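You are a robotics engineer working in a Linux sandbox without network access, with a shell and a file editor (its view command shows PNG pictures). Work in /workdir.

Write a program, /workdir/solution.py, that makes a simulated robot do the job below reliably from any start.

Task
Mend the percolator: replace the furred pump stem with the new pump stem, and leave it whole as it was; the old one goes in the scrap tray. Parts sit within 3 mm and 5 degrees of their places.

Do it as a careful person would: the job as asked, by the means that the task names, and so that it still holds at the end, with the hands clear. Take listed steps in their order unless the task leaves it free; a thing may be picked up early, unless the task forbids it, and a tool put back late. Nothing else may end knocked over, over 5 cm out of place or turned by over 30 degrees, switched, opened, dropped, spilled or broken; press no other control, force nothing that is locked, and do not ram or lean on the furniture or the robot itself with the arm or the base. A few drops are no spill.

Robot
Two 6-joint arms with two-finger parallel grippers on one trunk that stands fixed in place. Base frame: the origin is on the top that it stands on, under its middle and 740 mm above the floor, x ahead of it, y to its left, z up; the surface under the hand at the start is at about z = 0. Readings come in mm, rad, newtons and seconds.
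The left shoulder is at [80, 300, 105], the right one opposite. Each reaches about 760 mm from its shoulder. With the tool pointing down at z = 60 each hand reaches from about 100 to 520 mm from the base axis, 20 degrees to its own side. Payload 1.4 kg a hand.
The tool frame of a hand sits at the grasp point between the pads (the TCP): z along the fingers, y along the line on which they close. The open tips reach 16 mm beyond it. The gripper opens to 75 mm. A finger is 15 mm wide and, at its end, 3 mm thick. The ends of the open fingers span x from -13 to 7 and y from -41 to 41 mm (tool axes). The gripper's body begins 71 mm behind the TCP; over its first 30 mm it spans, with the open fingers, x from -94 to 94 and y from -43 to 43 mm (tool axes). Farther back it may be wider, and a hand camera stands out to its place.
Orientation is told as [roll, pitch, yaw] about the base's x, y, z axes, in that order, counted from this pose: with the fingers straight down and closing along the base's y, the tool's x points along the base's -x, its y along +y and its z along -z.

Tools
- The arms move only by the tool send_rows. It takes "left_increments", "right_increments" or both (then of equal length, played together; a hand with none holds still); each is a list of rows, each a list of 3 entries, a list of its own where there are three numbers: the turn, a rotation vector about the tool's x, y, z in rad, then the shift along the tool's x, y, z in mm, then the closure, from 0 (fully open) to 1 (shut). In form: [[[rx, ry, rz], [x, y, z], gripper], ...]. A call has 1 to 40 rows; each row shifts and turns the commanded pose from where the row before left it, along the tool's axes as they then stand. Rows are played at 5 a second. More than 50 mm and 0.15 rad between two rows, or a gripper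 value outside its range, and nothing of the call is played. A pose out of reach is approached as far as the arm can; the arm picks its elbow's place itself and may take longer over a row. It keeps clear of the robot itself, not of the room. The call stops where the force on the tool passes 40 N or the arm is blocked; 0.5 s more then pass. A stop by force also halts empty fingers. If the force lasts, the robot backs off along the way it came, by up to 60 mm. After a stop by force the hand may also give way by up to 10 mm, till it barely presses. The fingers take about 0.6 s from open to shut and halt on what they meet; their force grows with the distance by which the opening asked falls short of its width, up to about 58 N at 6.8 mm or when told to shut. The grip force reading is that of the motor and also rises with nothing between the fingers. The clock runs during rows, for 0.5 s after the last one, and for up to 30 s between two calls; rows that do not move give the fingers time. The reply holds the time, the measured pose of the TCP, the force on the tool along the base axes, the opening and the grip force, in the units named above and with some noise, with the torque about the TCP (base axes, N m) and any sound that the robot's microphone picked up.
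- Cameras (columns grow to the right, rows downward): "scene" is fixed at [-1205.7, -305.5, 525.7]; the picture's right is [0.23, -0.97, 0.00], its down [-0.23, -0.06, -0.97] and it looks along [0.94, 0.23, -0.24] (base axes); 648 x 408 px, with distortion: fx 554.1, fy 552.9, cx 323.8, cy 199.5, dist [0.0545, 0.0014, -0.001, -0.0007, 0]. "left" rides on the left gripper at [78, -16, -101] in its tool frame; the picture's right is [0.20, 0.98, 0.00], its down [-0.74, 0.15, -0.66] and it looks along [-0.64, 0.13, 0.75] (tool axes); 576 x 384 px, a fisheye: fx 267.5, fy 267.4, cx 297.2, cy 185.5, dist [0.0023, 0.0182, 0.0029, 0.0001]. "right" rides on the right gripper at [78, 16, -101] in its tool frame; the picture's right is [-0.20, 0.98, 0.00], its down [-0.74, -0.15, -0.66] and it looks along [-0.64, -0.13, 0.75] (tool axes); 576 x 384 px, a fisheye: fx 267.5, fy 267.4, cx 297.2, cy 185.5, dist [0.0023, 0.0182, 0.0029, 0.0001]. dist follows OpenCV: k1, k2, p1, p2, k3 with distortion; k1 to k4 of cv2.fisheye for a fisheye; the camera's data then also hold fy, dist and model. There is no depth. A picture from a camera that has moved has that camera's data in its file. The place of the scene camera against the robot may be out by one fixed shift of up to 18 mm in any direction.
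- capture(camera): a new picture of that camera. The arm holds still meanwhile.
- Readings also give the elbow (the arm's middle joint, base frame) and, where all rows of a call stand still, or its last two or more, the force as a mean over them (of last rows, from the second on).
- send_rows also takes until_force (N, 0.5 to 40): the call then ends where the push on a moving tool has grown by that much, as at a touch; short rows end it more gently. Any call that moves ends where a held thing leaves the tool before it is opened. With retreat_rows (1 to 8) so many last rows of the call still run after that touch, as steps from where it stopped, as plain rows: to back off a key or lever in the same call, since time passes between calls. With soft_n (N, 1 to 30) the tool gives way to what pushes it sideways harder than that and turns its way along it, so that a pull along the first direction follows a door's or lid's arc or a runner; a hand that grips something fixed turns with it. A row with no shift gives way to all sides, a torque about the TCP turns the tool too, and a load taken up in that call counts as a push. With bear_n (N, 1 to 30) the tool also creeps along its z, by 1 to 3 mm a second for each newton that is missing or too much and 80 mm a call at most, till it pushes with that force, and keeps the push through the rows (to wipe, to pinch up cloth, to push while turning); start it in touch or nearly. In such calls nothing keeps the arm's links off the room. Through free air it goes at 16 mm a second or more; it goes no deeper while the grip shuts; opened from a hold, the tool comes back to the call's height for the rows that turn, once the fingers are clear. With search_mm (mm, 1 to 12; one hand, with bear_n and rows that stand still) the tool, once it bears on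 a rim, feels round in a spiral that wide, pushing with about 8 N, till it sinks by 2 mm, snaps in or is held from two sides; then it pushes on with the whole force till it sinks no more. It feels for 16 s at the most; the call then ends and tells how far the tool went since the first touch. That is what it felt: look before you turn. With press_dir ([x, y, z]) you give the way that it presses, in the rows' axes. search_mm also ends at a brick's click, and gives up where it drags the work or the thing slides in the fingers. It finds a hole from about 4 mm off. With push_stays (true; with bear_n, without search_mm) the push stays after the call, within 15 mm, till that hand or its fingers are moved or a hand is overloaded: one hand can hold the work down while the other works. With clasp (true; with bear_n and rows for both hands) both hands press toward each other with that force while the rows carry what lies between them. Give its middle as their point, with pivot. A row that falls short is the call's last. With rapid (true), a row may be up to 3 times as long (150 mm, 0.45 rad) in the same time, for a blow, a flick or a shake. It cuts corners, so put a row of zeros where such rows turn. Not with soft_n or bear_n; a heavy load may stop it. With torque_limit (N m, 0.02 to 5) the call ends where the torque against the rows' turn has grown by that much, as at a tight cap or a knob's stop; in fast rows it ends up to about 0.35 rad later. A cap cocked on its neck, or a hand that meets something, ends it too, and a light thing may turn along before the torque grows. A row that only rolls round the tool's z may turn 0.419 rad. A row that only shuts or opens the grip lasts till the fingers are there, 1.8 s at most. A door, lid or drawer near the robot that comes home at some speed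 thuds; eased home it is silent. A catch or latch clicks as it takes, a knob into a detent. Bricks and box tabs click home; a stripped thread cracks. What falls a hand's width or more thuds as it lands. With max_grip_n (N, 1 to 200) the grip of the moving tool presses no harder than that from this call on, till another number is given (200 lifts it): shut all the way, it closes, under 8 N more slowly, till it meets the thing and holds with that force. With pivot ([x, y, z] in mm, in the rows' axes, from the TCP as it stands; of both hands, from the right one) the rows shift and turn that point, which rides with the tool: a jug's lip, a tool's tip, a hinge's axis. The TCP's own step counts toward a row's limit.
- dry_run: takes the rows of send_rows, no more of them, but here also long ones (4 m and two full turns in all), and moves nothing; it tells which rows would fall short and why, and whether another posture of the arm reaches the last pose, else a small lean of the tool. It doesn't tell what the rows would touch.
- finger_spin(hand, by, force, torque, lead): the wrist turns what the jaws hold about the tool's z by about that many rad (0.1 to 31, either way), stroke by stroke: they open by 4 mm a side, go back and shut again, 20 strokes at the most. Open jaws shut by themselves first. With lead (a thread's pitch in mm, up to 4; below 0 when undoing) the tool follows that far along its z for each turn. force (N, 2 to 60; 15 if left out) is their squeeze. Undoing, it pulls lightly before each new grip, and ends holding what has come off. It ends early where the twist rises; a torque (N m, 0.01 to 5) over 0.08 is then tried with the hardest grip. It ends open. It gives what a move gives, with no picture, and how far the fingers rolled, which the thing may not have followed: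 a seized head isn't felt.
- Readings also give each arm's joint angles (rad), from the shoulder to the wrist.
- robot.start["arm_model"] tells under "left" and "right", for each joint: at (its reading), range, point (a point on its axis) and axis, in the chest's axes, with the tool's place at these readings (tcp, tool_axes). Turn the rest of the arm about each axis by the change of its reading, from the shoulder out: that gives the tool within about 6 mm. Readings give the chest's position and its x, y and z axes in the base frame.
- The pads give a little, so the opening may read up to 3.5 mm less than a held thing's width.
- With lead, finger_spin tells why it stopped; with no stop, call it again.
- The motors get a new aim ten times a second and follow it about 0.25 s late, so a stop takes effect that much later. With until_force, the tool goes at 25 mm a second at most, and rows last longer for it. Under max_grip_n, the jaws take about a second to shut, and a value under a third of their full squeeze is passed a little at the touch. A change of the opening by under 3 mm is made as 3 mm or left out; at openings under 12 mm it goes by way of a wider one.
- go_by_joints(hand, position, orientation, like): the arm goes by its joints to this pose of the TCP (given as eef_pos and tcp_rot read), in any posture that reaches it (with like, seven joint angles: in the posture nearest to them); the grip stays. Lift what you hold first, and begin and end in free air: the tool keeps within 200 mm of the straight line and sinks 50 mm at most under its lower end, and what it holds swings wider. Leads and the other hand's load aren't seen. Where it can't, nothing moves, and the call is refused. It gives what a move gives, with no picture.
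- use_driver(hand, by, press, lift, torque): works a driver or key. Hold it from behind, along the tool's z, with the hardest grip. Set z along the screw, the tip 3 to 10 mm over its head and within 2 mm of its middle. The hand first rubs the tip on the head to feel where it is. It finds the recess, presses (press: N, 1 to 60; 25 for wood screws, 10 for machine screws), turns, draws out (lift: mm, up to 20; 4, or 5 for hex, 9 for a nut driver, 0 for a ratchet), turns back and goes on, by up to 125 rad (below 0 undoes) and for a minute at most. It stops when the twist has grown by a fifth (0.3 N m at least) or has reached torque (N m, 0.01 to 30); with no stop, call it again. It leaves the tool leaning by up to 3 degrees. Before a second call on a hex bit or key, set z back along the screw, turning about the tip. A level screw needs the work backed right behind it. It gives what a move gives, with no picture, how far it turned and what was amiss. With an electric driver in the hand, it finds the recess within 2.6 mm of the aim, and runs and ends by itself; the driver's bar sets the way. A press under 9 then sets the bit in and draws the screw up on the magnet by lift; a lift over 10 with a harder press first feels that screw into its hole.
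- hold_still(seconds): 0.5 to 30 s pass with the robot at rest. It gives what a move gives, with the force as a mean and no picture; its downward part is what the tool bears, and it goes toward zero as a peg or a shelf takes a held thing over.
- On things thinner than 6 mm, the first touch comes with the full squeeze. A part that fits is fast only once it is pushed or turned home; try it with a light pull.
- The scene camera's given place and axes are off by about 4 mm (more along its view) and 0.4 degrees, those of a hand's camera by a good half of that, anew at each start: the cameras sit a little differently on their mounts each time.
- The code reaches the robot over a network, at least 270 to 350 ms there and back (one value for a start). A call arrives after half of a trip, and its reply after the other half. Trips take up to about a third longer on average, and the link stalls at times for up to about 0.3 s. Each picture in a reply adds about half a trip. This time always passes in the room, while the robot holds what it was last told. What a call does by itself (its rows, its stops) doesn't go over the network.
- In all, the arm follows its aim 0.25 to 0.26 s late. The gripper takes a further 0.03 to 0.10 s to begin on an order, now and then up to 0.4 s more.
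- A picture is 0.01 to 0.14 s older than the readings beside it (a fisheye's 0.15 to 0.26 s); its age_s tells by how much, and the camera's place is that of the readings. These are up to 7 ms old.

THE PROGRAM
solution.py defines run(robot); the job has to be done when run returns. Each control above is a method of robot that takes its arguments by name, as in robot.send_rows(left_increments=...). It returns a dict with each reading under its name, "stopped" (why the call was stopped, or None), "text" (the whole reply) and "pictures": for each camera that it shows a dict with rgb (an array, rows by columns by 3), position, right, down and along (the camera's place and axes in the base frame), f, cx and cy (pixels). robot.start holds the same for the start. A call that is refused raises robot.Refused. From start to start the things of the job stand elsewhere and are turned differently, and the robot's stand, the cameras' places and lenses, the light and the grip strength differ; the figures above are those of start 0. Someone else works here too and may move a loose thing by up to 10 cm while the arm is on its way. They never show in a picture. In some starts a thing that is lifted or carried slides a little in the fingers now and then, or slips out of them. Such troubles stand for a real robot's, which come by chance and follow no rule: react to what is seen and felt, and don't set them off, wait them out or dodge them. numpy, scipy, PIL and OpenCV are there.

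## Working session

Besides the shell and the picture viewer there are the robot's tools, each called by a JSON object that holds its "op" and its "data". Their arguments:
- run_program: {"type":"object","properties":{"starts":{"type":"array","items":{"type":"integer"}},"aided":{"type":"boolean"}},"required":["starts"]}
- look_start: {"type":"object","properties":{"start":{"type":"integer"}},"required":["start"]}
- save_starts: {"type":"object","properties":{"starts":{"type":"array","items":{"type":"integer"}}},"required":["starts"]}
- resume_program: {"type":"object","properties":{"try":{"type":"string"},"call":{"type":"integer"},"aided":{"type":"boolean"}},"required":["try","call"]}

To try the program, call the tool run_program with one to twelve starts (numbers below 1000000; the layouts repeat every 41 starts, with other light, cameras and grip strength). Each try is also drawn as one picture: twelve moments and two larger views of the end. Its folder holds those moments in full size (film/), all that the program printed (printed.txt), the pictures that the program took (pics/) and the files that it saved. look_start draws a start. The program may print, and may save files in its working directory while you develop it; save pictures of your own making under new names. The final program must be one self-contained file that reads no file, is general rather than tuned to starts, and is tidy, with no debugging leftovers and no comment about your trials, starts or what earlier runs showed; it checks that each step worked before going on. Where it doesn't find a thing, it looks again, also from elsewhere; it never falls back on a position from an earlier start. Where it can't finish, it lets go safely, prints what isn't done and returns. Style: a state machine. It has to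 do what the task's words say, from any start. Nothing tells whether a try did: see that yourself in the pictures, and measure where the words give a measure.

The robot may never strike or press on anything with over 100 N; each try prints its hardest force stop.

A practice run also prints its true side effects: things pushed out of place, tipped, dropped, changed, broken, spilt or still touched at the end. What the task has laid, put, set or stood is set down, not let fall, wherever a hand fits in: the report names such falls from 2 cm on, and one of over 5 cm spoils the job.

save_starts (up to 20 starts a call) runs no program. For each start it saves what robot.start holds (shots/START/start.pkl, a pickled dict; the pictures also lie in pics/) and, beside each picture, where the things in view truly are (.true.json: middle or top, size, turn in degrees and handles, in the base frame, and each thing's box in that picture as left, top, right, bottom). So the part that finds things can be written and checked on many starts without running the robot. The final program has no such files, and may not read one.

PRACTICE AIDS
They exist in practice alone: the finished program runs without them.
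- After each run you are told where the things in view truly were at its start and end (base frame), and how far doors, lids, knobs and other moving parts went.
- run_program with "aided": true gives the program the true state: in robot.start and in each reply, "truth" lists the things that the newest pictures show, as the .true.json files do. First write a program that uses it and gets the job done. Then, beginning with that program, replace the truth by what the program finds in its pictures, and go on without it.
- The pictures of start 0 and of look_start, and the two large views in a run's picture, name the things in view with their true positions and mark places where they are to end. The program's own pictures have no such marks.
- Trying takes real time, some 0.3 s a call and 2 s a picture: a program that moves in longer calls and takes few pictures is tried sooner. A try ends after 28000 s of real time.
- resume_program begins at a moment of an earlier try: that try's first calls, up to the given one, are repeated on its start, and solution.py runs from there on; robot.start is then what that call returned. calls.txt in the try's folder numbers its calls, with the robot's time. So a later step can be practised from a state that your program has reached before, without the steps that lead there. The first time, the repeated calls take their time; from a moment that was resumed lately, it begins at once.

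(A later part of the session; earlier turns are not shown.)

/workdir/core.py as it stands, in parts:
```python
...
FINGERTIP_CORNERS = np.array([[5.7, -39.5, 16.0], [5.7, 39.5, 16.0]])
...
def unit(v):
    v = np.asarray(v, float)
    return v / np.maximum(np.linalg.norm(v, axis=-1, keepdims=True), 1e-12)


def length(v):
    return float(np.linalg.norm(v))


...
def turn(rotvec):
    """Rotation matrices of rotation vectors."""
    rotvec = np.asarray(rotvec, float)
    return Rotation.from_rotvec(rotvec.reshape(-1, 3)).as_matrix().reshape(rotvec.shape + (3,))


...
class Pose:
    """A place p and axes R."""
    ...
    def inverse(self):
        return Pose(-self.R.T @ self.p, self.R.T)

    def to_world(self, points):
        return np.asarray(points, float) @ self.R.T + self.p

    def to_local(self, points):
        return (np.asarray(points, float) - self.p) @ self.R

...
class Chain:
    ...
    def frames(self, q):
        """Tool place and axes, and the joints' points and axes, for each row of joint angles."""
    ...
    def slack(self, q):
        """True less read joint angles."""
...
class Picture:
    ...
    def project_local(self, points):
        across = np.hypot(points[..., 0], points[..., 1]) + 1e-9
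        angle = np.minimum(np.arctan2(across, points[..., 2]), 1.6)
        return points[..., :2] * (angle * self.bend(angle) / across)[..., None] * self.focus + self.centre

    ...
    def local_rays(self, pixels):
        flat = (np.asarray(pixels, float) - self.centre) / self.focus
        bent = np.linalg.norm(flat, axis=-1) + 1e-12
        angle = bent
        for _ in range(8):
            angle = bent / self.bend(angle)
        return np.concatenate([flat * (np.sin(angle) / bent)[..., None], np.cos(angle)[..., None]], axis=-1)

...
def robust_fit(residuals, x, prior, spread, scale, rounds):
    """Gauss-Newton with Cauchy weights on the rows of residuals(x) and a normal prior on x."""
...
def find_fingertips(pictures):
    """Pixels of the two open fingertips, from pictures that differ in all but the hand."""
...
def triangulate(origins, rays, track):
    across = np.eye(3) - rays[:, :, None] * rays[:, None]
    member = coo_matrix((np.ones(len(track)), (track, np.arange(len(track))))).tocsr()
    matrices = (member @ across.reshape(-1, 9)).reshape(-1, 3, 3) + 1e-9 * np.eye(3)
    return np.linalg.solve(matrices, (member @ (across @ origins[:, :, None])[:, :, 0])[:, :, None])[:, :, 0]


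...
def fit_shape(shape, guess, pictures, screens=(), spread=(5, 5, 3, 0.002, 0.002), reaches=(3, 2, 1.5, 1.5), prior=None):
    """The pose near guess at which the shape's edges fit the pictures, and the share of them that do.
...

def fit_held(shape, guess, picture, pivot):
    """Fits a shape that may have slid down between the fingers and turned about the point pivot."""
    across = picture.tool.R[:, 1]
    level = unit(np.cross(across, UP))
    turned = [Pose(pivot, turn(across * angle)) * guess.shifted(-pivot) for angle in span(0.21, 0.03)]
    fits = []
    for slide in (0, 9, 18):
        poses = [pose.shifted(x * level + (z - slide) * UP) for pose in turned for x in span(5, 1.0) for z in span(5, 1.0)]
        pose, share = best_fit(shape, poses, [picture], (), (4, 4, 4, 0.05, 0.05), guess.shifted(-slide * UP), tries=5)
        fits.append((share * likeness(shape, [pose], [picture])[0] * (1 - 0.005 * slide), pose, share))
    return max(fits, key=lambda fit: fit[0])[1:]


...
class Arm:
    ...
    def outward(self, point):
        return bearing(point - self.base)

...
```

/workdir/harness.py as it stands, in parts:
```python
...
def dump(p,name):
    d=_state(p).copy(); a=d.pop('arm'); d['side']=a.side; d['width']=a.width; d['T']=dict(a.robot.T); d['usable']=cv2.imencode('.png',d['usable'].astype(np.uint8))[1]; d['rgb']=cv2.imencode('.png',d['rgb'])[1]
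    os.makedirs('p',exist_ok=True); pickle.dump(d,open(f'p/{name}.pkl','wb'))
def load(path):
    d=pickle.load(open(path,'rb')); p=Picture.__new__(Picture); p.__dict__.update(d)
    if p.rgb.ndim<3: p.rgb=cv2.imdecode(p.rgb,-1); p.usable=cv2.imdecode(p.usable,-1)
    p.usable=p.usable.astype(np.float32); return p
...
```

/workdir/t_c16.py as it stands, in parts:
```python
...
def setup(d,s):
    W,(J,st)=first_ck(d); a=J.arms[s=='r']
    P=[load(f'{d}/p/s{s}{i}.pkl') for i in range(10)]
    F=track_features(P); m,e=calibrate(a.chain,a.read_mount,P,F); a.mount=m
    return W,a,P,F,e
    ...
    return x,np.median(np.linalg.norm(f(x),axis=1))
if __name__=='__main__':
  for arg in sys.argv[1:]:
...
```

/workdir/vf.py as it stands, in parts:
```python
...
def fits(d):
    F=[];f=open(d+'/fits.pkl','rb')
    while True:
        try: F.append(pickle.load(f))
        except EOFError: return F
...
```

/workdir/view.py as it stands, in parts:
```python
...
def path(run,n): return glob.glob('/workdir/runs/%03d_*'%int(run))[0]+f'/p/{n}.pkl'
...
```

```bash
cd /workdir && cat > t_set.py <<'EOF'
"""builds calset2.pkl: per arm, survey tracks + close-range points with truth"""
from t_c16 import *
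from vf import fits
KEY={'LID':['percolator lid'],'SPREADER':['spreader'],'BASKET':['grounds'],'STEM':['furred','new pump']}
out={}
for d in sorted(glob.glob('runs/025_*')+glob.glob('runs/027_*'))[int(sys.argv[1])::2]:
    if not os.path.exists(d+'/fits.pkl'): continue
    pts={'l':[],'r':[]}; seen=set()
    for c,n,s,pose,q in fits(d):
        if s not in KEY or q<.7 or (c,s) in seen or not os.path.exists(f'{d}/p/{c}.pkl'): continue
        p=load(f'{d}/p/{c}.pkl')
        if length(pose.p-p.camera.p)>300: continue
        T=[t for k in KEY[s] for nm,t in p.T.items() if k in nm]
        T=[(np.array([*t['centre'][:2],t['foot_top_z'][0]],float),t) for t in T]
        true,t=min(T,key=lambda e:length(e[0]-pose.p))
        if length(true-pose.p)>18 or t['tilt']>1: continue
        sh=getattr(core,s); f,qq=fit_shape(sh,pose,[p],(),(10,10,10,.01,.01))
        if qq<.7: continue
        h=sh.rings[0,1]; seen.add((c,s))
        pts[p.side[0]].append((p.q,p.read_pose,p.camera.to_local(f.to_world(h*UP)),true+h*UP,s,n))
    for s in 'lr':
        if len(pts[s])<12: continue
        W,a,P,F,e=setup(d,s)
        for p in P: p.__dict__.pop('tones',0)
        tips=find_fingertips(P)
        for p in P: p.rgb=p.usable=None
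        a.robot=None
        out[d[5:]+s]=(a,P,F,tips,pts[s])
pickle.dump(out,open(f'calset2_{sys.argv[1]}.pkl','wb')); print({k:len(v[4]) for k,v in out.items()})
EOF
(python t_set.py 0 & python t_set.py 1; wait) 2>&1 | cut -c1-600
```

```text
{'025_start1l': 27, '025_start14l': 27, '025_start4l': 30, '025_start7l': 28, '027_start15l': 22, '027_start19l': 15, '027_start21l': 24, '027_start24l': 34, '027_start27l': 25, '027_start29l': 24}
{'025_start10l': 28, '025_start12l': 29, '025_start17l': 28, '025_start5l': 25, '025_start9l': 18, '027_start18l': 24, '027_start20l': 26, '027_start23l': 30, '027_start25l': 22, '027_start28l': 24, '027_start31l': 28}
```

```bash
cd /workdir && cat > t_mod.py <<'EOF'
from harness import *
import sys
np.set_printoptions(precision=2)
D={**pickle.load(open('calset2_0.pkl','rb')),**pickle.load(open('calset2_1.pkl','rb'))}
# params: 0-5 offsets, 6-8 mount rot, 9-11 mount shift, 12 focal, 13-18 gains, 19-24 sag factors, 25,26 centre
N=27
def spread(off=(.3,.5,.5,3,3,3),mr=.004,mp=(2,2,2),f=0,g=0,s=0,c=0):
    return np.r_[np.radians(off),[mr]*3,mp,f,np.broadcast_to(g,6),np.broadcast_to(s,6),c,c]
class M:
    def __init__(s,key):
        s.a,s.P,s.F,s.tips,s.pts=D[key]; s.c=s.a.chain; s.c.offsets=np.zeros(6)
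        s.sv=s.prep([p.q for p in s.P],[p.read_pose for p in s.P]); s.ts=s.prep([p[0] for p in s.pts],[p[1] for p in s.pts])
        s.loc=np.array([p[2] for p in s.pts]); s.true=np.array([p[3] for p in s.pts]); s.u=s.P[0].project_local(s.F[2])
        s.kind=np.array([p[4] for p in s.pts]); s.held=np.array([p[5]=='fit_held' for p in s.pts])
    def prep(s,q,rp):
        q=np.array(q); r=[x*s.a.read_mount.inverse()*s.c.pose(k).inverse() for x,k in zip(rp,q)]
        return q,s.c.slack(q),np.array([x.p for x in r]),np.array([x.R for x in r])
    def mount(s,x):
        m=s.a.read_mount; return Pose(m.p+m.R@x[9:12],turn(x[6:9])@m.R)
    def cams(s,x,data):
        q,sag,rp,rR=data; m=s.mount(x)
        p,R,_,_=s.c.frames(q+sag*(1+x[19:25])+x[:6]+x[13:19]*(q-s.c.zero))
        return (rR@(p+R@m.p)[:,:,None])[:,:,0]+rp,rR@R@m.R
    def undist(s,x,u): return s.P[0].local_rays(u+(u-s.P[0].centre)*x[12]+x[25:27])
    def res(s,x):
        view,track,rays=s.F; o,R=s.cams(x,s.sv)
        if x[12] or x[25]or x[26]: rays=s.undist(x,s.u)
        w=(R[view]@rays[:,:,None])[:,:,0]
        return np.cross(unit(triangulate(o[view],w,track)[track]-o[view]),w)*267
    def tipres(s,x): return np.cross(s.undist(x,s.tips),unit(s.mount(x).to_local(FINGERTIP_CORNERS)))*267
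    def world(s,x):
        o,R=s.cams(x,s.ts); loc=s.undist(x,s.P[0].project_local(s.loc))*np.linalg.norm(s.loc,axis=1,keepdims=True)/(1+x[12])
        return o+(R@loc[:,:,None])[:,:,0]-s.true
    def sub(s,f,sp,x0,scales,it=4,prior=None):
        k=sp>0; x=x0.copy()
        def g(y): z=x0.copy(); z[k]=y; return f(z)
        for sc in scales: x[k]=robust_fit(g,x[k],0,sp[k],sc,it)
        return x
    def base(s):
        sp=spread(); sp[:6]=0; x=s.sub(s.tipres,sp,np.zeros(N),(4,.7))
        sp=spread()*np.sqrt(200/len(s.u)); sp[6:]=0; return s.sub(s.res,sp,x,(20,6,2,.8),3)
    def joint(s,x,sp,neff=200,tw=1.):
        k=np.sqrt(neff/len(s.u)); n=int(round(tw/k**2))
        return s.sub(lambda z:np.vstack([s.res(z)]+[s.tipres(z)]*n),sp*k,x,(2,.8),3)
    def score(s,x):
        e=s.world(x); m=np.median(e,0); return np.sqrt(np.mean(np.sum((e-m)**2,1))),np.median(np.linalg.norm(s.res(x),axis=1)),m
if __name__=='__main__':
    V={'mount':(spread(mp=(2,2,4)),200,1),'mount-notip':(spread(mp=(2,2,4)),200,0),'focal':(spread(f=.01),200,1),'f+c':(spread(f=.01,c=2),200,1),'gain':(spread(g=.01),200,1),'sag':(spread(s=.5),200,1),'all':(spread(f=.01,g=.01,s=.5),200,1)}
    R=[]
    for key in list(D)[int(sys.argv[1])::2]:
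        m=M(key); x=m.base(); S=[m.score(x)]; X={}
        for k,v in V.items(): X[k]=m.joint(x,*v); S.append(m.score(X[k]))
        print(key[1:].replace('start',''),' '.join('%.1f/%.2f'%s[:2] for s in S),'f %.1f'%(100*X['focal'][12]),'mz %.1f %.1f'%(x[11],X['mount-notip'][11])); R.append([s[0] for s in S])
    print(['base',*V],np.mean(R,0))
EOF
export OMP_NUM_THREADS=1; time (python t_mod.py 0 >/tmp/a.txt 2>&1 & python t_mod.py 1 >/tmp/b.txt 2>&1; wait); cat /tmp/a.txt /tmp/b.txt
```

```text
25_1l 4.3/0.44 4.3/0.32 4.5/0.32 4.6/0.32 4.6/0.32 4.0/0.30 4.5/0.32 4.0/0.29 f 0.8 mz -1.3 -6.3
25_4l 2.8/0.39 2.8/0.36 3.0/0.35 2.8/0.36 2.7/0.36 2.6/0.34 2.7/0.35 2.7/0.34 f -0.0 mz -0.5 -1.3
27_15l 4.7/0.73 3.9/0.35 4.3/0.35 4.8/0.36 4.9/0.37 4.9/0.32 4.2/0.34 5.1/0.33 f 0.8 mz -0.9 -10.2
27_21l 2.6/0.38 3.0/0.29 2.7/0.28 2.5/0.29 2.5/0.29 2.8/0.28 3.0/0.29 2.6/0.28 f 0.5 mz -1.1 -4.3
27_27l 2.7/0.34 2.7/0.32 2.9/0.30 2.7/0.32 2.7/0.32 2.9/0.31 2.8/0.32 3.1/0.31 f -0.1 mz -1.9 -2.3
25_10l 3.6/0.41 4.1/0.24 4.4/0.23 3.9/0.26 3.8/0.27 3.7/0.25 4.0/0.23 3.5/0.25 f 0.8 mz -0.6 -3.7
25_17l 5.8/0.39 5.8/0.30 5.8/0.28 5.7/0.29 5.7/0.29 5.5/0.28 5.9/0.30 5.5/0.27 f -0.1 mz 0.2 -1.4
25_9l 3.0/0.28 2.9/0.26 2.7/0.26 2.9/0.26 2.9/0.26 2.9/0.23 3.0/0.26 2.9/0.23 f -0.0 mz -1.0 -2.2
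27_20l 3.1/0.44 3.3/0.32 3.4/0.30 3.2/0.32 3.2/0.31 3.2/0.32 3.4/0.31 3.1/0.32 f 0.4 mz -1.0 -6.0
27_25l 3.5/0.40 3.5/0.39 3.4/0.40 3.5/0.39 3.5/0.39 3.2/0.35 3.5/0.40 3.3/0.35 f -0.1 mz 0.1 -1.2
27_31l 2.8/0.36 3.3/0.33 3.5/0.31 3.4/0.33 3.4/0.33 3.0/0.28 3.4/0.32 3.2/0.28 f -0.1 mz 1.5 -0.2
['base', 'mount', 'mount-notip', 'focal', 'f+c', 'gain', 'sag', 'all'] [3.53 3.6  3.69 3.65 3.64 3.52 3.67 3.54]
25_14l 3.6/0.26 3.6/0.25 3.5/0.22 3.6/0.25 3.5/0.25 3.4/0.22 3.6/0.25 3.6/0.22 f -0.0 mz 0.9 0.7
25_7l 2.8/0.35 3.1/0.32 3.7/0.30 3.4/0.31 3.3/0.32 2.8/0.30 3.1/0.32 2.9/0.30 f -0.3 mz 0.6 -0.0
27_19l 2.2/0.44 2.6/0.37 2.8/0.36 2.3/0.39 2.3/0.39 2.3/0.33 2.4/0.36 2.4/0.34 f 0.3 mz -1.8 -4.9
27_24l 3.9/0.34 3.7/0.33 3.5/0.33 3.6/0.34 3.6/0.34 3.7/0.32 3.7/0.33 3.6/0.32 f 0.2 mz -0.1 -1.8
27_29l 3.3/0.38 3.7/0.26 3.6/0.26 4.4/0.25 4.3/0.25 4.0/0.23 3.6/0.26 4.5/0.23 f -0.4 mz 0.4 2.6
25_12l 3.3/0.41 3.3/0.28 3.8/0.26 3.3/0.28 3.3/0.28 3.3/0.25 3.3/0.27 3.3/0.25 f 0.0 mz -2.1 -2.3
25_5l 2.8/0.27 2.7/0.25 2.9/0.24 2.7/0.26 2.7/0.25 2.7/0.23 2.8/0.25 2.6/0.23 f 0.1 mz -2.4 -3.9
27_18l 2.9/0.34 3.1/0.33 3.0/0.32 3.2/0.32 3.1/0.32 2.6/0.30 3.0/0.32 2.7/0.29 f -0.0 mz 0.8 0.5
27_23l 2.9/0.38 2.9/0.34 3.1/0.34 3.0/0.34 3.1/0.34 2.7/0.30 2.9/0.34 2.7/0.30 f -0.2 mz 0.1 -0.7
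27_28l 3.6/0.35 3.5/0.28 3.2/0.29 3.5/0.28 3.4/0.28 3.4/0.27 3.4/0.28 3.4/0.27 f 0.0 mz 0.6 0.9
['base', 'mount', 'mount-notip', 'focal', 'f+c', 'gain', 'sag', 'all'] [3.11 3.23 3.33 3.29 3.27 3.09 3.19 3.16]
real	0m10.346s
user	0m17.942s
sys	0m0.257s
```

```bash
cd /workdir && cat > t_mod2.py <<'EOF'
from t_mod import *
MS={k:M(k) for k in D}; X={k:m.base() for k,m in MS.items()}
def dirs(m,x):
    o,R=m.cams(x,m.ts); return (R@m.loc[:,:,None])[:,:,0]
kinds=[(k,h) for k in('LID','SPREADER','BASKET','STEM') for h in(0,1)]
A=[];b=[]
for i,(k,m) in enumerate(MS.items()):
    e=m.world(X[k]); d=dirs(m,X[k])
    for j in range(len(e)):
        for c in range(3):
            row=np.zeros(8+3*len(MS)); row[kinds.index((m.kind[j],m.held[j]))]=d[j,c]; row[8+3*i+c]=1; A.append(row); b.append(e[j,c])
A=np.array(A);b=np.array(b); s=np.linalg.lstsq(A,b,rcond=None)[0]
print('scale bias %',{f'{k}{h}':round(100*v,1) for (k,h),v in zip(kinds,s)},'rms',np.sqrt(np.mean((A@s-b).reshape(-1,3)**2,0)))
r=(b-A@s).reshape(-1,3); i=0; Q=[];Rr=[];Pz=[];K=[];Al=[]
for k,m in MS.items():
    n=len(m.loc); d=unit(dirs(m,X[k]))
    for j in range(n):
        yaw=m.a.outward(m.true[j]); Rr.append(turn([0,0,-yaw])@r[i+j]); Q.append(m.ts[0][j]); Pz.append([length((m.true[j]-m.a.base)[:2]),m.true[j,2],np.degrees(yaw)]); K.append(kinds.index((m.kind[j],m.held[j]))); Al.append(r[i+j]@d[j])
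    i+=n
Rr=np.array(Rr);Pz=np.array(Pz);K=np.array(K);Al=np.array(Al)
print('radial,tang,z sd',Rr.std(0)); print('along-ray sd by kind',[(kinds[k],int((K==k).sum()),Al[K==k].std().round(1)) for k in range(8)])
for c,n in enumerate(('radius','z','yaw')):
    ed=np.percentile(Pz[:,c],[0,20,40,60,80,100])
    print(n,*[f'{a:.0f}..{b:.0f} {Rr[(Pz[:,c]>=a)&(Pz[:,c]<=b)].mean(0).round(1)}' for a,b in zip(ed,ed[1:])])
print('shift mean',s[8:].reshape(-1,3).mean(0),s[8:].reshape(-1,3).std(0))
EOF
python t_mod2.py
```

```text
scale bias % {'LID0': np.float64(-0.2), 'LID1': np.float64(-0.7), 'SPREADER0': np.float64(-1.5), 'SPREADER1': np.float64(-1.4), 'BASKET0': np.float64(-1.0), 'BASKET1': np.float64(-0.3), 'STEM0': np.float64(0.5), 'STEM1': np.float64(0.6)} rms [2.26 1.26 1.74]
radial,tang,z sd [1.89 1.7  1.74]
along-ray sd by kind [(('LID', 0), 81, np.float64(1.4)), (('LID', 1), 80, np.float64(1.8)), (('SPREADER', 0), 44, np.float64(1.1)), (('SPREADER', 1), 75, np.float64(1.6)), (('BASKET', 0), 16, np.float64(1.5)), (('BASKET', 1), 74, np.float64(1.9)), (('STEM', 0), 75, np.float64(2.6)), (('STEM', 1), 93, np.float64(2.6))]
radius 185..277 [0.1 0.6 0.6] 277..310 [-0.5  0.6  0.5] 310..339 [ 0.2  0.7 -0.3] 339..383 [-0.   0.1 -0.3] 383..604 [-0.6  0.4 -0.4]
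z 1..7 [-0.7 -0.3 -0.4] 7..45 [-0.9  0.5  0.2] 45..116 [-0.6  0.2 -0.1] 116..153 [ 0.2  0.5 -0.3] 153..208 [0.8 1.5 0.6]
yaw -90..-58 [0.  0.2 1.4] -58..-35 [0.5 1.  0.2] -35..-16 [ 0.7  0.7 -0.7] -16..28 [-1.2  0.1 -1.5] 28..61 [-0.9  0.4  0.6]
shift mean [-0.51  1.13 -1.5 ] [7.64 4.02 2.02]
```

```bash
cd /workdir && cat > t_mod3.py <<'EOF'
from t_mod import *
BIAS={'LID':-.005,'SPREADER':-.014,'BASKET':-.005,'STEM':.005}
def truth_res(m,x,t):
    o,R=m.cams(x,m.ts); d=unit((R@m.loc[:,:,None])[:,:,0])
    e=m.world(x)-t-d*(np.array([BIAS[k] for k in m.kind])*np.linalg.norm(m.loc,axis=1))[:,None]
    return e-0.6*d*np.sum(e*d,1,keepdims=True)
def oracle(m,x,sp):
    k=sp>0; w=np.sqrt(200/len(m.u))
    def f(y):
        z=x.copy(); z[k]=y[:-3]; return np.vstack([m.res(z)*w/.5,m.tipres(z)/.7,truth_res(m,z,y[-3:])/1.0])
    y=np.r_[x[k],np.median(m.world(x),0)]
    y=robust_fit(f,y,0,np.r_[sp[k],50,50,50],30,6)
    z=x.copy(); z[k]=y[:-3]; return z,np.sqrt(np.mean(truth_res(m,z,y[-3:])**2)),np.median(np.linalg.norm(m.res(z),axis=1))
if __name__=='__main__':
  for key in D:
    m=M(key); x=m.base(); e0=np.sqrt(np.mean(truth_res(m,x,np.median(m.world(x),0))**2))
    z,e,px=oracle(m,x,spread(mp=(2,2,4)))
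    z2,e2,px2=oracle(m,x,spread(mp=(2,2,4),g=.02))
    z3,e3,px3=oracle(m,x,spread(mp=(2,2,4),s=1))
    print(key[1:].replace('start',''),'%.1f | %.1f/%.2f | g %.1f/%.2f'%(e0,e,px,e2,px2),(100*z2[13:19]).round(1),'| s %.1f/%.2f'%(e3,px3),z3[20:24].round(1),'dq',np.degrees(z-x)[1:6].round(1))
EOF
python t_mod3.py | sed 's/  */ /g'
```

```text
25_1l 1.6 | 1.2/0.72 | g 1.3/0.70 [-0.2 -0.6 -0.4 -0.2 -0.3 -0.5] | s 1.2/0.71 [0. 0. 0.1 0. ] dq [-0.1 0.3 -0.6 0.2 0.8]
25_14l 1.2 | 1.4/0.89 | g 1.3/0.77 [ 0.3 -0.2 -0.4 0.1 -0.2 -0.5] | s 1.4/0.88 [ 0.1 -0. -0. 0.1] dq [ 0.1 -0.1 0. 1. 1.3]
25_4l 1.2 | 1.5/1.24 | g 1.5/1.15 [-0.8 -0.4 -0.6 0.2 0.5 -0.1] | s 1.5/1.23 [ 0. -0.1 -0. -0. ] dq [ 0.4 0.1 0.5 -0.8 -1.6]
25_7l 1.1 | 1.2/0.48 | g 1.1/0.50 [ 0.4 0.3 -0.2 0.3 0.2 0.3] | s 1.2/0.48 [-0. -0. -0. -0.] dq [-0.1 0.1 -0.4 -0. 0.2]
27_15l 2.4 | 1.5/1.43 | g 1.5/1.33 [-1.1 0.1 -0.6 0.2 -0.4 -0.3] | s 1.5/1.45 [ 0. 0. -0.2 0. ] dq [ 0.9 0.4 -0.8 -1.5 -2.2]
27_19l 0.9 | 1.1/0.74 | g 1.2/0.71 [ 0. 0.6 -0.6 0.1 0.1 0.4] | s 1.1/0.74 [ 0. -0.1 -0.1 -0. ] dq [ 0.3 -0.3 0.8 0.6 0.9]
27_21l 1.1 | 1.3/0.68 | g 1.4/0.68 [-1.1 -0.5 -0.4 0. -0. 0.5] | s 1.4/0.67 [ 0.1 0.1 -0. 0. ] dq [ 0.3 0.2 0.3 -0.3 -0.8]
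27_24l 1.8 | 1.6/0.72 | g 1.5/0.68 [-0.3 -0.8 -0.2 -0.1 -0.6 0.1] | s 1.6/0.72 [-0.1 0. -0. 0. ] dq [ 0.1 0.3 -1.3 -0.1 -0.2]
27_27l 1.3 | 1.1/0.65 | g 1.1/0.64 [-0.5 -0.2 -0.4 0.2 0.2 0.4] | s 1.1/0.62 [ 0.1 -0. -0.1 -0. ] dq [-0.4 0.3 0.8 -0.6 -0.7]
27_29l 1.3 | 1.6/0.77 | g 1.5/0.80 [-0.1 -0.5 -0. 0.1 0.2 0.2] | s 1.6/0.76 [-0.1 0. 0. -0. ] dq [-0.4 0.2 0.3 0.2 0.5]
25_10l 1.7 | 1.5/0.80 | g 1.1/0.71 [ 0.4 0.1 -0.4 -0.1 -0.1 -0.1] | s 1.5/0.79 [ 0.1 0. 0. -0. ] dq [ 0.2 -0.3 0.4 -0.6 -0.5]
25_12l 1.2 | 1.9/0.83 | g 1.8/0.82 [ 0.4 -0.4 -0.7 -0.1 0.1 -0. ] | s 1.9/0.82 [ 0.1 0. 0.1 -0. ] dq [-0.3 0.1 1. 0.6 0.9]
25_17l 3.0 | 3.2/1.17 | g 2.9/1.26 [-0.3 -1.1 -0.9 0.3 1.2 1.4] | s 3.3/1.16 [ 0.1 0.2 0. -0. ] dq [-0.6 0.3 1.6 0.3 -0.4]
25_5l 1.1 | 1.0/0.34 | g 1.0/0.34 [ 0.1 -0.2 -0.2 -0.1 0.1 0.2] | s 1.0/0.34 [ 0. -0. 0.1 -0. ] dq [-0.1 0.2 0. 0.1 0.1]
25_9l 1.3 | 1.9/0.53 | g 2.1/0.49 [0.8 1.3 0. 0.1 0.1 0.6] | s 1.9/0.53 [-0.1 -0.1 0.1 0. ] dq [-0.7 -0. 0.7 -0. -0.1]
27_18l 1.2 | 1.1/0.57 | g 1.0/0.55 [-0.5 -0.7 -0.1 -0.1 0.1 -0.4] | s 1.1/0.56 [ 0. 0.1 0.1 -0. ] dq [ 0.1 -0.3 0.3 0.2 -0.3]
27_20l 1.2 | 1.4/0.93 | g 1.6/0.94 [-0.3 -0.7 0.4 0.4 -0.2 0.7] | s 1.4/0.90 [-0.3 -0. -0.1 0. ] dq [-0.2 0.7 -1.6 0.2 0.1]
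27_23l 1.3 | 1.2/0.68 | g 1.2/0.63 [ 0.1 0.1 0.1 0.6 0.1 -0.5] | s 1.2/0.68 [-0. -0. -0.1 -0. ] dq [-0.9 -0.2 0.4 -0.1 -0.5]
27_25l 1.2 | 2.3/1.32 | g 2.1/0.97 [ 1.6 0.2 0.4 0.7 -1.1 0.1] | s 2.3/1.33 [-0.3 -0.3 -0.2 0.1] dq [-0.3 -0.1 -1.7 0.7 1.4]
27_28l 1.6 | 1.7/1.20 | g 1.6/1.02 [-0.7 -1.4 -0.4 0.1 0.1 0.7] | s 1.7/1.20 [-0.1 0. 0.1 -0. ] dq [ 0.4 0.3 -1.8 1. 1.6]
27_31l 1.2 | 1.8/0.90 | g 1.4/0.71 [ 0.9 -0. -0.1 0. 0. 0.2] | s 1.8/0.91 [-0.2 -0.1 -0.1 -0. ] dq [-0.2 -0.4 -0.9 0.8 1.4]
```

```bash
cd /workdir && ls && wc -l src/*.py && cat src/00_head.py src/10_geometry.py src/20_pictures.py
```

```text
__pycache__
build.py
calset.pkl
calset2_0.pkl
calset2_1.pkl
cam.py
conf.json
core.py
dev.py
devjob.py
dims.py
e1.py
ed.py
exp1.py
exp2.py
exp3.py
exp4.py
exp5.py
exp6.py
exp7.py
exp8.py
fit.py
good_023.py
harness.py
kin.py
lg.sh
mont.py
pics
reg.pkl
runs
sfm.py
shots
show.py
sl.sh
solution.py
springcalls.py
src
start0
stub.sh
t_15.py
t_bas.py
t_bias.py
t_body.py
t_c15.py
t_c16.py
t_cal.py
t_cal2.py
t_cal3.py
t_cal4.py
t_cal5.py
t_cal6.py
t_check.py
t_dims.py
t_dims2.py
t_fr.py
t_grip.py
t_handle.py
t_held.py
t_ik.py
t_level.py
t_map.py
t_mod.py
t_mod2.py
t_mod3.py
t_off.py
t_plan.py
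t_plane.py
t_prep.py
t_probe.py
t_reg.py
t_reg2.py
t_scale.py
t_scale2.py
t_search.py
t_set.py
t_spr.py
t_touch.py
t_x.py
tab.py
tips.py
train.py
v
vf.py
view.py
zoom.py
   36 src/00_head.py
  153 src/10_geometry.py
  192 src/20_pictures.py
  172 src/25_shapes.py
   21 src/26_parts.py
  147 src/30_arm.py
  123 src/40_room.py
  168 src/45_search.py
  164 src/50_bench.py
  164 src/55_plan.py
  508 src/60_job.py
 1848 total
"""Replaces the pump stem of a percolator."""

import itertools
from functools import cached_property

import cv2
import numpy as np
from scipy import ndimage
from scipy.sparse import coo_matrix
from scipy.sparse.csgraph import connected_components
from scipy.spatial import cKDTree
from scipy.spatial.transform import Rotation

# The gripper in the tool frame (mm); a finger's y counts from its pad.
FINGERTIP_CORNERS = np.array([[5.7, -39.5, 16.0], [5.7, 39.5, 16.0]])
FINGER_SOLIDS = [
    [(6, 0, 16), (6, 3, 16), (-4, 0, 16), (-4, 2, 16), (7, 0, 0), (7, 6, 0), (-13, 0, 0), (-13, 3, 0)],
    [(7, 0, 0), (7, 6, 0), (-13, 0, 0), (11, 0, -52), (11, 25, -52), (-62, 0, -58), (11, 25, -70), (11, 0, -70)],
]
PALM_SOLID = [(x, y, z) for x in (-45, 34) for y in (-46, 46) for z in (-71, -100)]
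# Balls (x, y, z, radius) that cover a finger, and the rest of the hand.
FINGER_BALLS = np.array([(1, 2, 11, 5), (-3, 3, 0, 9), (-8, 5, -15, 13), (-2, 10, -33, 13), (-24, 6, -33, 13),
                         (-1, 12, -55, 15), (-28, 10, -55, 15), (-54, 6, -58, 15), (-80, 4, -67, 13)], float)
HAND_BALLS = np.array([(x, y, -88, 22) for x in (-26, 16) for y in (-28, 28)]
                      + [(0, 0, z, 34) for z in (-118, -150, -186)] + [(55, 0, -120, 16), (86, 0, -110, 28)], float)
# The pole between the arms, as (radius, height) corners, and the plate under each arm.
POLE = [(50, 0), (50, 45), (38, 50), (38, 100), (22, 110), (22, 600)]
BASE_PLATE = (70.0, 200.0, 15.0)

UP = np.array([0.0, 0.0, 1.0])
FINGERS_DOWN = np.diag([-1.0, 1.0, -1.0])

SURVEY_VIEWS = [  # degrees inward, radius, height, pitch, swing, roll
    (0, 270, 230, 25, 0, 0), (-40, 220, 210, 15, 0, 0), (-10, 200, 205, 15, 0, -25), (20, 260, 260, 35, -25, 20),
    (30, 200, 205, 15, 0, 0), (45, 270, 235, 25, 25, -25), (55, 200, 280, 40, 0, 0), (60, 190, 205, 15, 0, 25),
    (85, 180, 205, 15, 0, 0), (35, 280, 225, 22, 0, 0)]
def unit(v):
    v = np.asarray(v, float)
    return v / np.maximum(np.linalg.norm(v, axis=-1, keepdims=True), 1e-12)


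def length(v):
    return float(np.linalg.norm(v))


def at_height(point, z):
    return np.array([point[0], point[1], z], float)


def heading(angle):
    return np.array([np.cos(angle), np.sin(angle), 0.0])


def bearing(v):
    return float(np.arctan2(v[1], v[0]))


def wrap(angle):
    return (angle + np.pi) % (2 * np.pi) - np.pi


def turn(rotvec):
    """Rotation matrices of rotation vectors."""
    rotvec = np.asarray(rotvec, float)
    return Rotation.from_rotvec(rotvec.reshape(-1, 3)).as_matrix().reshape(rotvec.shape + (3,))


def turn_of(matrix):
    return Rotation.from_matrix(matrix).as_rotvec()


def turn_between(a, b):
    """The least rotation that takes direction a to direction b."""
    axis = np.cross(a, b)
    return turn(unit(axis) * np.arctan2(length(axis), np.dot(a, b)))


def lean_of(axis):
    """Degrees between an axis and the vertical."""
    return float(np.degrees(np.arccos(np.clip(axis[2], -1, 1))))


def orthonormal(matrix):
    u, _, vt = np.linalg.svd(np.asarray(matrix, float))
    return u @ vt


def pointing(yaw, pitch, roll=0.0):
    """Tool axes with the fingers raised by pitch degrees from straight down towards yaw (rad)."""
    return (turn([0, 0, yaw]) @ turn([0, -np.radians(pitch), 0]) @ FINGERS_DOWN
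            @ turn([0, 0, np.radians(roll)]))


class Pose:
    """A place p and axes R."""

    def __init__(self, p, R):
        self.p, self.R = np.array(p, float), np.array(R, float)

    def __mul__(self, other):
        return Pose(self.p + self.R @ other.p, self.R @ other.R)

    def inverse(self):
        return Pose(-self.R.T @ self.p, self.R.T)

    def to_world(self, points):
        return np.asarray(points, float) @ self.R.T + self.p

    def to_local(self, points):
        return (np.asarray(points, float) - self.p) @ self.R

    def shifted(self, shift):
        return Pose(self.p + shift, self.R)

    def towards(self, other, share):
        return Pose(self.p + share * (other.p - self.p),
                    self.R @ turn(share * turn_of(self.R.T @ other.R)))

    def angle_to(self, other):
        return length(turn_of(self.R.T @ other.R))


class Chain:
    """Kinematics of one arm, and how its true joint angles differ from the motors' readings."""

    JOINTS = [0, 1, 3, 4, 5, 6]
    SAG = np.radians([0, 0.05, 0.09, 0.4, 0.65, 0])  # rad for each N m of the links' weight

    def __init__(self, model, chest):
        self.zero = np.array(model["at"])[self.JOINTS]
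        self.limits = np.array(model["range"])[self.JOINTS]
        self.points = chest.to_world(np.array(model["point"])[self.JOINTS])
        self.axes = unit(np.array(model["axis"])[self.JOINTS]) @ chest.R.T
        self.tool = chest * Pose(model["tcp"], orthonormal(np.transpose(model["tool_axes"])))
        self.base = at_height(self.points[0], 0)
        self.offsets, self.shift = np.zeros(6), np.zeros(3)

    def frames(self, q):
        """Tool place and axes, and the joints' points and axes, for each row of joint angles."""
        q = np.atleast_2d(q)
        turns = turn((q - self.zero)[:, :, None] * self.axes)
        R, shift = np.tile(np.eye(3), (len(q), 1, 1)), np.zeros((len(q), 3))
        points, axes = np.empty((2, len(q), 6, 3))
        for j in range(6):
            points[:, j], axes[:, j] = R @ self.points[j] + shift, R @ self.axes[j]
            R = R @ turns[:, j]
            shift = points[:, j] - R @ self.points[j]
        return R @ self.tool.p + shift, R @ self.tool.R, points, axes

    def pose(self, q):
        p, R, _, _ = self.frames(q)
        return Pose(p[0], R[0])

    def slack(self, q):
        """True less read joint angles."""
        tcp, _, points, axes = self.frames(q)
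        weights = [(1, 1.2, (points[:, 1] + points[:, 2]) / 2), (2, 0.9, (points[:, 2] + points[:, 3]) / 2),
                   (3, 0.7, points[:, 3]), (5, 0.7, (points[:, 5] + tcp) / 2)]
        torque = np.zeros((len(tcp), 6))
        for last, mass, centre in weights:
            moments = np.cross(centre[:, None] - points, [0, 0, -0.0098 * mass])
            torque[:, :last + 1] += np.sum(moments * axes, axis=2)[:, :last + 1]
        return self.offsets + self.SAG * torque

    def true_pose(self, read_pose, q):
        """Where the tool truly is at these readings."""
        return (read_pose * self.pose(q).inverse() * self.pose(q + self.slack(q)[0])).shifted(self.shift)

    def solve(self, poses):
        """Read joint angles that truly give these poses, and their least distance to a joint's end."""
        p, R = np.array([t.p for t in poses]) - self.shift, np.array([t.R for t in poses])
        q = np.tile([0, 0.4, 1.3, 1.0, 1.57, 0.0], (len(p), 1))
        q[:, 0] = self.zero[0] + self.axes[0, 2] * (
            np.arctan2(p[:, 1] - self.base[1], p[:, 0] - self.base[0]) - bearing(self.tool.p - self.base))
        for _ in range(30):
            tcp, axes_now, points, axes = self.frames(q)
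            error = np.hstack([(p - tcp) / 200, turn_of(R @ axes_now.transpose(0, 2, 1))])
            if np.abs(error).max() < 1e-5:
                break
            jacobian = np.concatenate([np.cross(axes, tcp[:, None] - points) / 200, axes], axis=2)
            step = np.linalg.solve(jacobian @ jacobian.transpose(0, 2, 1) + 1e-3 * np.eye(6),
                                   jacobian @ error[:, :, None])[:, :, 0]
            step /= np.maximum(1, np.abs(step).max(axis=1, keepdims=True) / 0.5)
            q = np.clip(q + step, self.limits[:, 0] - 0.2, self.limits[:, 1] + 0.2)
        read = q - self.slack(q - self.offsets)
        both = np.stack([q, read])
        room = np.minimum(both - self.limits[:, 0], self.limits[:, 1] - both).min(axis=(0, 2))
        room = np.minimum(room, (read[:, 2] - 0.45) / 2)
        return read, np.where(np.abs(error).max(axis=1) < 2e-3, room, -1.0)
class Picture:
    """A hand camera's picture with the camera's pose."""

    def __init__(self, data):
        self.rgb = np.asarray(data["rgb"], np.uint8)
        self.focus = np.array([data["f"], data["fy"]], float)
        self.centre = np.array([data["cx"], data["cy"]], float)
        self.dist = np.array(data["dist"], float)
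        self.read_pose = Pose(data["position"], orthonormal(
            np.transpose([data["right"], data["down"], data["along"]])))
        self.camera = self.read_pose
        self.tool = None
        self.arm = None
        self.q = None
        self.usable = None

    def bend(self, angle):
        a2, k = angle * angle, self.dist
        return 1 + a2 * (k[0] + a2 * (k[1] + a2 * (k[2] + a2 * k[3])))

    def project_local(self, points):
        across = np.hypot(points[..., 0], points[..., 1]) + 1e-9
        angle = np.minimum(np.arctan2(across, points[..., 2]), 1.6)
        return points[..., :2] * (angle * self.bend(angle) / across)[..., None] * self.focus + self.centre

    def project(self, points):
        return self.project_local(self.camera.to_local(points))

    def local_rays(self, pixels):
        flat = (np.asarray(pixels, float) - self.centre) / self.focus
        bent = np.linalg.norm(flat, axis=-1) + 1e-12
        angle = bent
        for _ in range(8):
            angle = bent / self.bend(angle)
        return np.concatenate([flat * (np.sin(angle) / bent)[..., None], np.cos(angle)[..., None]], axis=-1)

    def rays(self, pixels):
        return self.local_rays(pixels) @ self.camera.R.T

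    def mask_own_hand(self, width):
        """Marks the pixels that show the room, not the fingers or the dark corners."""
        rows, cols = self.rgb.shape[:2]
        mask = np.zeros((rows, cols), np.uint8)
        cv2.circle(mask, tuple(int(c) for c in self.centre), int(1.1 * self.focus[0]), 1, -1)
        mask[:2], mask[-2:], mask[:, :2], mask[:, -2:] = 0, 0, 0, 0
        hand = np.zeros_like(mask)
        solids = [np.array(solid, float) * [1, side, 1] + [0, side * width / 2, 0]
                  for solid in FINGER_SOLIDS for side in (-1, 1)] + [np.array(PALM_SOLID, float)]
        for solid in solids:
            between = (solid[:, None] + solid[None]).reshape(-1, 3) / 2
            outline = cv2.convexHull(np.round(self.project(self.tool.to_world(between))).astype(np.int32))
            cv2.fillConvexPoly(hand, outline, 1)
        self.usable = (mask & (1 - cv2.dilate(hand, np.ones((5, 5), np.uint8)))).astype(np.float32)

    @cached_property
    def tones(self):
        """Smoothed colours on a scale that doesn't depend on the exposure."""
        rgb = self.rgb.astype(np.float32) + 4
        level = np.percentile(rgb[self.usable > 0].mean(axis=1), 50)
        return cv2.GaussianBlur(100 * np.sqrt(rgb / level), (0, 0), 0.7).astype(np.float32)

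    @cached_property
    def slopes(self):
        """Products of the colour gradients (xx, xy, yy) and the mask."""
        gx = cv2.Sobel(self.tones, cv2.CV_32F, 1, 0, scale=1 / 8)
        gy = cv2.Sobel(self.tones, cv2.CV_32F, 0, 1, scale=1 / 8)
        return np.dstack([(gx * gx).sum(2), (gx * gy).sum(2), (gy * gy).sum(2), self.usable])

    @cached_property
    def hues(self):
        """Logarithms of red and of blue over green."""
        logs = np.log(cv2.GaussianBlur(self.rgb.astype(np.float32) + 6, (0, 0), 1.0))
        return np.dstack([logs[..., 0] - logs[..., 1], logs[..., 2] - logs[..., 1]])


def sample(image, pixels):
    """Bilinear values of an image at pixels; zero outside it."""
    flat = pixels.reshape(-1, 2)
    grid = np.zeros((-(-len(flat) // 1024) * 1024, 2), np.float32)
    grid[:len(flat)] = flat
    values = cv2.remap(image, grid.reshape(-1, 1024, 2), None, cv2.INTER_LINEAR)
    return values.reshape(len(grid), -1)[:len(flat)].reshape(pixels.shape[:-1] + image.shape[2:])


def robust_fit(residuals, x, prior, spread, scale, rounds):
    """Gauss-Newton with Cauchy weights on the rows of residuals(x) and a normal prior on x."""
    x, spread = np.array(x, float), np.asarray(spread, float)
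    for _ in range(rounds):
        now = residuals(x)
        weights = 1 / np.sqrt(1 + np.sum(now * now, axis=1, keepdims=True) / scale ** 2) / scale
        steps = np.diag(np.minimum(spread, 1.0) * 1e-3)
        jacobian = np.stack([((residuals(x + step) - now) * weights).ravel() * s / step.sum()
                             for step, s in zip(steps, spread)], axis=1)
        normal = jacobian.T @ jacobian + np.eye(len(x))
        x -= spread * np.linalg.solve(normal, jacobian.T @ (now * weights).ravel() + (x - prior) / spread)
    return x


def find_fingertips(pictures):
    """Pixels of the two open fingertips, from pictures that differ in all but the hand."""
    first = pictures[0]
    light = np.percentile([p.rgb.max(axis=2) / np.median(p.rgb.max(axis=2)) for p in pictures], 60, axis=0)
    tips = []
    for corner in FINGERTIP_CORNERS:
        left, top = np.round(first.project(first.tool.to_world(corner))).astype(int) - 20
        patch = cv2.resize(light[top:top + 45, left:left + 41], None, fx=6, fy=6, interpolation=cv2.INTER_CUBIC)
        dark = patch < (np.percentile(patch, 4) + np.percentile(patch, 60)) / 2
        _, labels, stats, _ = cv2.connectedComponentsWithStats(dark.astype(np.uint8))
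        rows, cols = np.nonzero(labels == 1 + np.argmax(stats[1:, cv2.CC_STAT_AREA]))
        tip = np.array([cols[rows < rows.min() + 9].mean(), rows.min()])
        tips.append((tip + 0.5) / 6 - 0.5 + [left, top])
    return np.array(tips)


def track_features(pictures):
    """Picture numbers, track numbers and camera rays of features that several pictures share."""
    sift, matcher = cv2.SIFT_create(1500, contrastThreshold=0.02, enable_precise_upscale=True), cv2.BFMatcher()
    rays, marks = [], []
    for picture in pictures:
        grey = cv2.normalize(cv2.cvtColor(picture.rgb, cv2.COLOR_RGB2GRAY), None, 0, 255, cv2.NORM_MINMAX)
        points, described = sift.detectAndCompute(
            grey, cv2.erode(picture.usable.astype(np.uint8), np.ones((13, 13), np.uint8)))
        rays.append(picture.local_rays(np.array([k.pt for k in points]).reshape(-1, 2)))
        marks.append(described)
    first = np.cumsum([0] + [len(r) for r in rays])
    links = [np.zeros((0, 2), int)]
    for i, j in itertools.combinations(range(len(pictures)), 2):
        if min(len(rays[i]), len(rays[j])) < 20 or pictures[i].camera.R[:, 2] @ pictures[j].camera.R[:, 2] < 0.6:
            continue
        pairs = np.array([(a.queryIdx, a.trainIdx) for a, b in matcher.knnMatch(marks[i], marks[j], k=2)
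                          if a.distance < 0.72 * b.distance], int).reshape(-1, 2)
        a, b = rays[i][pairs[:, 0]], rays[j][pairs[:, 1]]
        if len(pairs) < 15:
            continue
        _, good = cv2.findEssentialMat(a[:, :2] / a[:, 2:], b[:, :2] / b[:, 2:], np.eye(3), cv2.RANSAC, 0.999, 0.003)
        if good is not None and good.sum() >= 12:
            links.append(pairs[good.ravel() > 0] + [first[i], first[j]])
    links = np.concatenate(links)
    _, track = connected_components(coo_matrix((np.ones(len(links)), links.T), shape=(first[-1],) * 2), directed=False)
    view = np.repeat(np.arange(len(pictures)), np.diff(first))
    seen = np.zeros((track.max() + 1, len(pictures)), int)
    np.add.at(seen, (track, view), 1)
    keep = ((seen.sum(axis=1) >= 2) & (seen.max(axis=1) == 1))[track]
    return view[keep], np.unique(track[keep], return_inverse=True)[1], np.concatenate(rays)[keep]


def triangulate(origins, rays, track):
    across = np.eye(3) - rays[:, :, None] * rays[:, None]
    member = coo_matrix((np.ones(len(track)), (track, np.arange(len(track))))).tocsr()
    matrices = (member @ across.reshape(-1, 9)).reshape(-1, 3, 3) + 1e-9 * np.eye(3)
    return np.linalg.solve(matrices, (member @ (across @ origins[:, :, None])[:, :, 0])[:, :, None])[:, :, 0]


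def calibrate(chain, read_mount, pictures, features):
    """Sets the chain's joint offsets from the pictures' features.

    Returns the camera's true mount and the features' median error in pixels.
    """
    view, track, rays = features
    if len(view) < 100:
        return read_mount, np.inf
    tips = find_fingertips(pictures)
    q = np.array([p.q for p in pictures])
    chain.offsets = np.zeros(6)
    sagged = q + chain.slack(q)
    residue = [p.read_pose * read_mount.inverse() * chain.pose(p.q).inverse() for p in pictures]
    residue_p, residue_R = np.array([r.p for r in residue]), np.array([r.R for r in residue])

    def mount_of(x):
        return Pose(read_mount.p + x[9:12], turn(x[6:9]) @ read_mount.R)

    def residuals(x):
        mount = mount_of(x)
        p, R, _, _ = chain.frames(sagged + x[:6])
        places = (residue_R @ (p + R @ mount.p)[:, :, None])[:, :, 0] + residue_p
        world_rays = ((residue_R @ R @ mount.R)[view] @ rays[:, :, None])[:, :, 0]
        sight = unit(triangulate(places[view], world_rays, track)[track] - places[view])
        return np.cross(sight, world_rays) * pictures[0].focus[0]

    def tip_residuals(m):
        return pictures[0].project_local(mount_of(np.r_[np.zeros(6), m]).to_local(FINGERTIP_CORNERS)) - tips

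    mount_error = robust_fit(tip_residuals, np.zeros(6), 0, [0.004] * 3 + [2.0] * 3, 4.0, 3)
    mount_error = robust_fit(tip_residuals, mount_error, 0, [0.004] * 3 + [2.0] * 3, 0.7, 4)
    offsets = np.zeros(6)
    spread = np.radians([0.3, 0.5, 0.5, 3, 3, 3]) * np.sqrt(200 / len(view))
    for scale in (20.0, 6.0, 2.0, 0.8):
        offsets = robust_fit(lambda o: residuals(np.r_[o, mount_error]), offsets, 0, spread, scale, 5)
    x = np.r_[offsets, mount_error]
    chain.offsets = offsets
    chain.shift = chain.tool.p - chain.pose(chain.zero + chain.slack(chain.zero)[0]).p
    return mount_of(x), float(np.median(np.linalg.norm(residuals(x), axis=1)))
```

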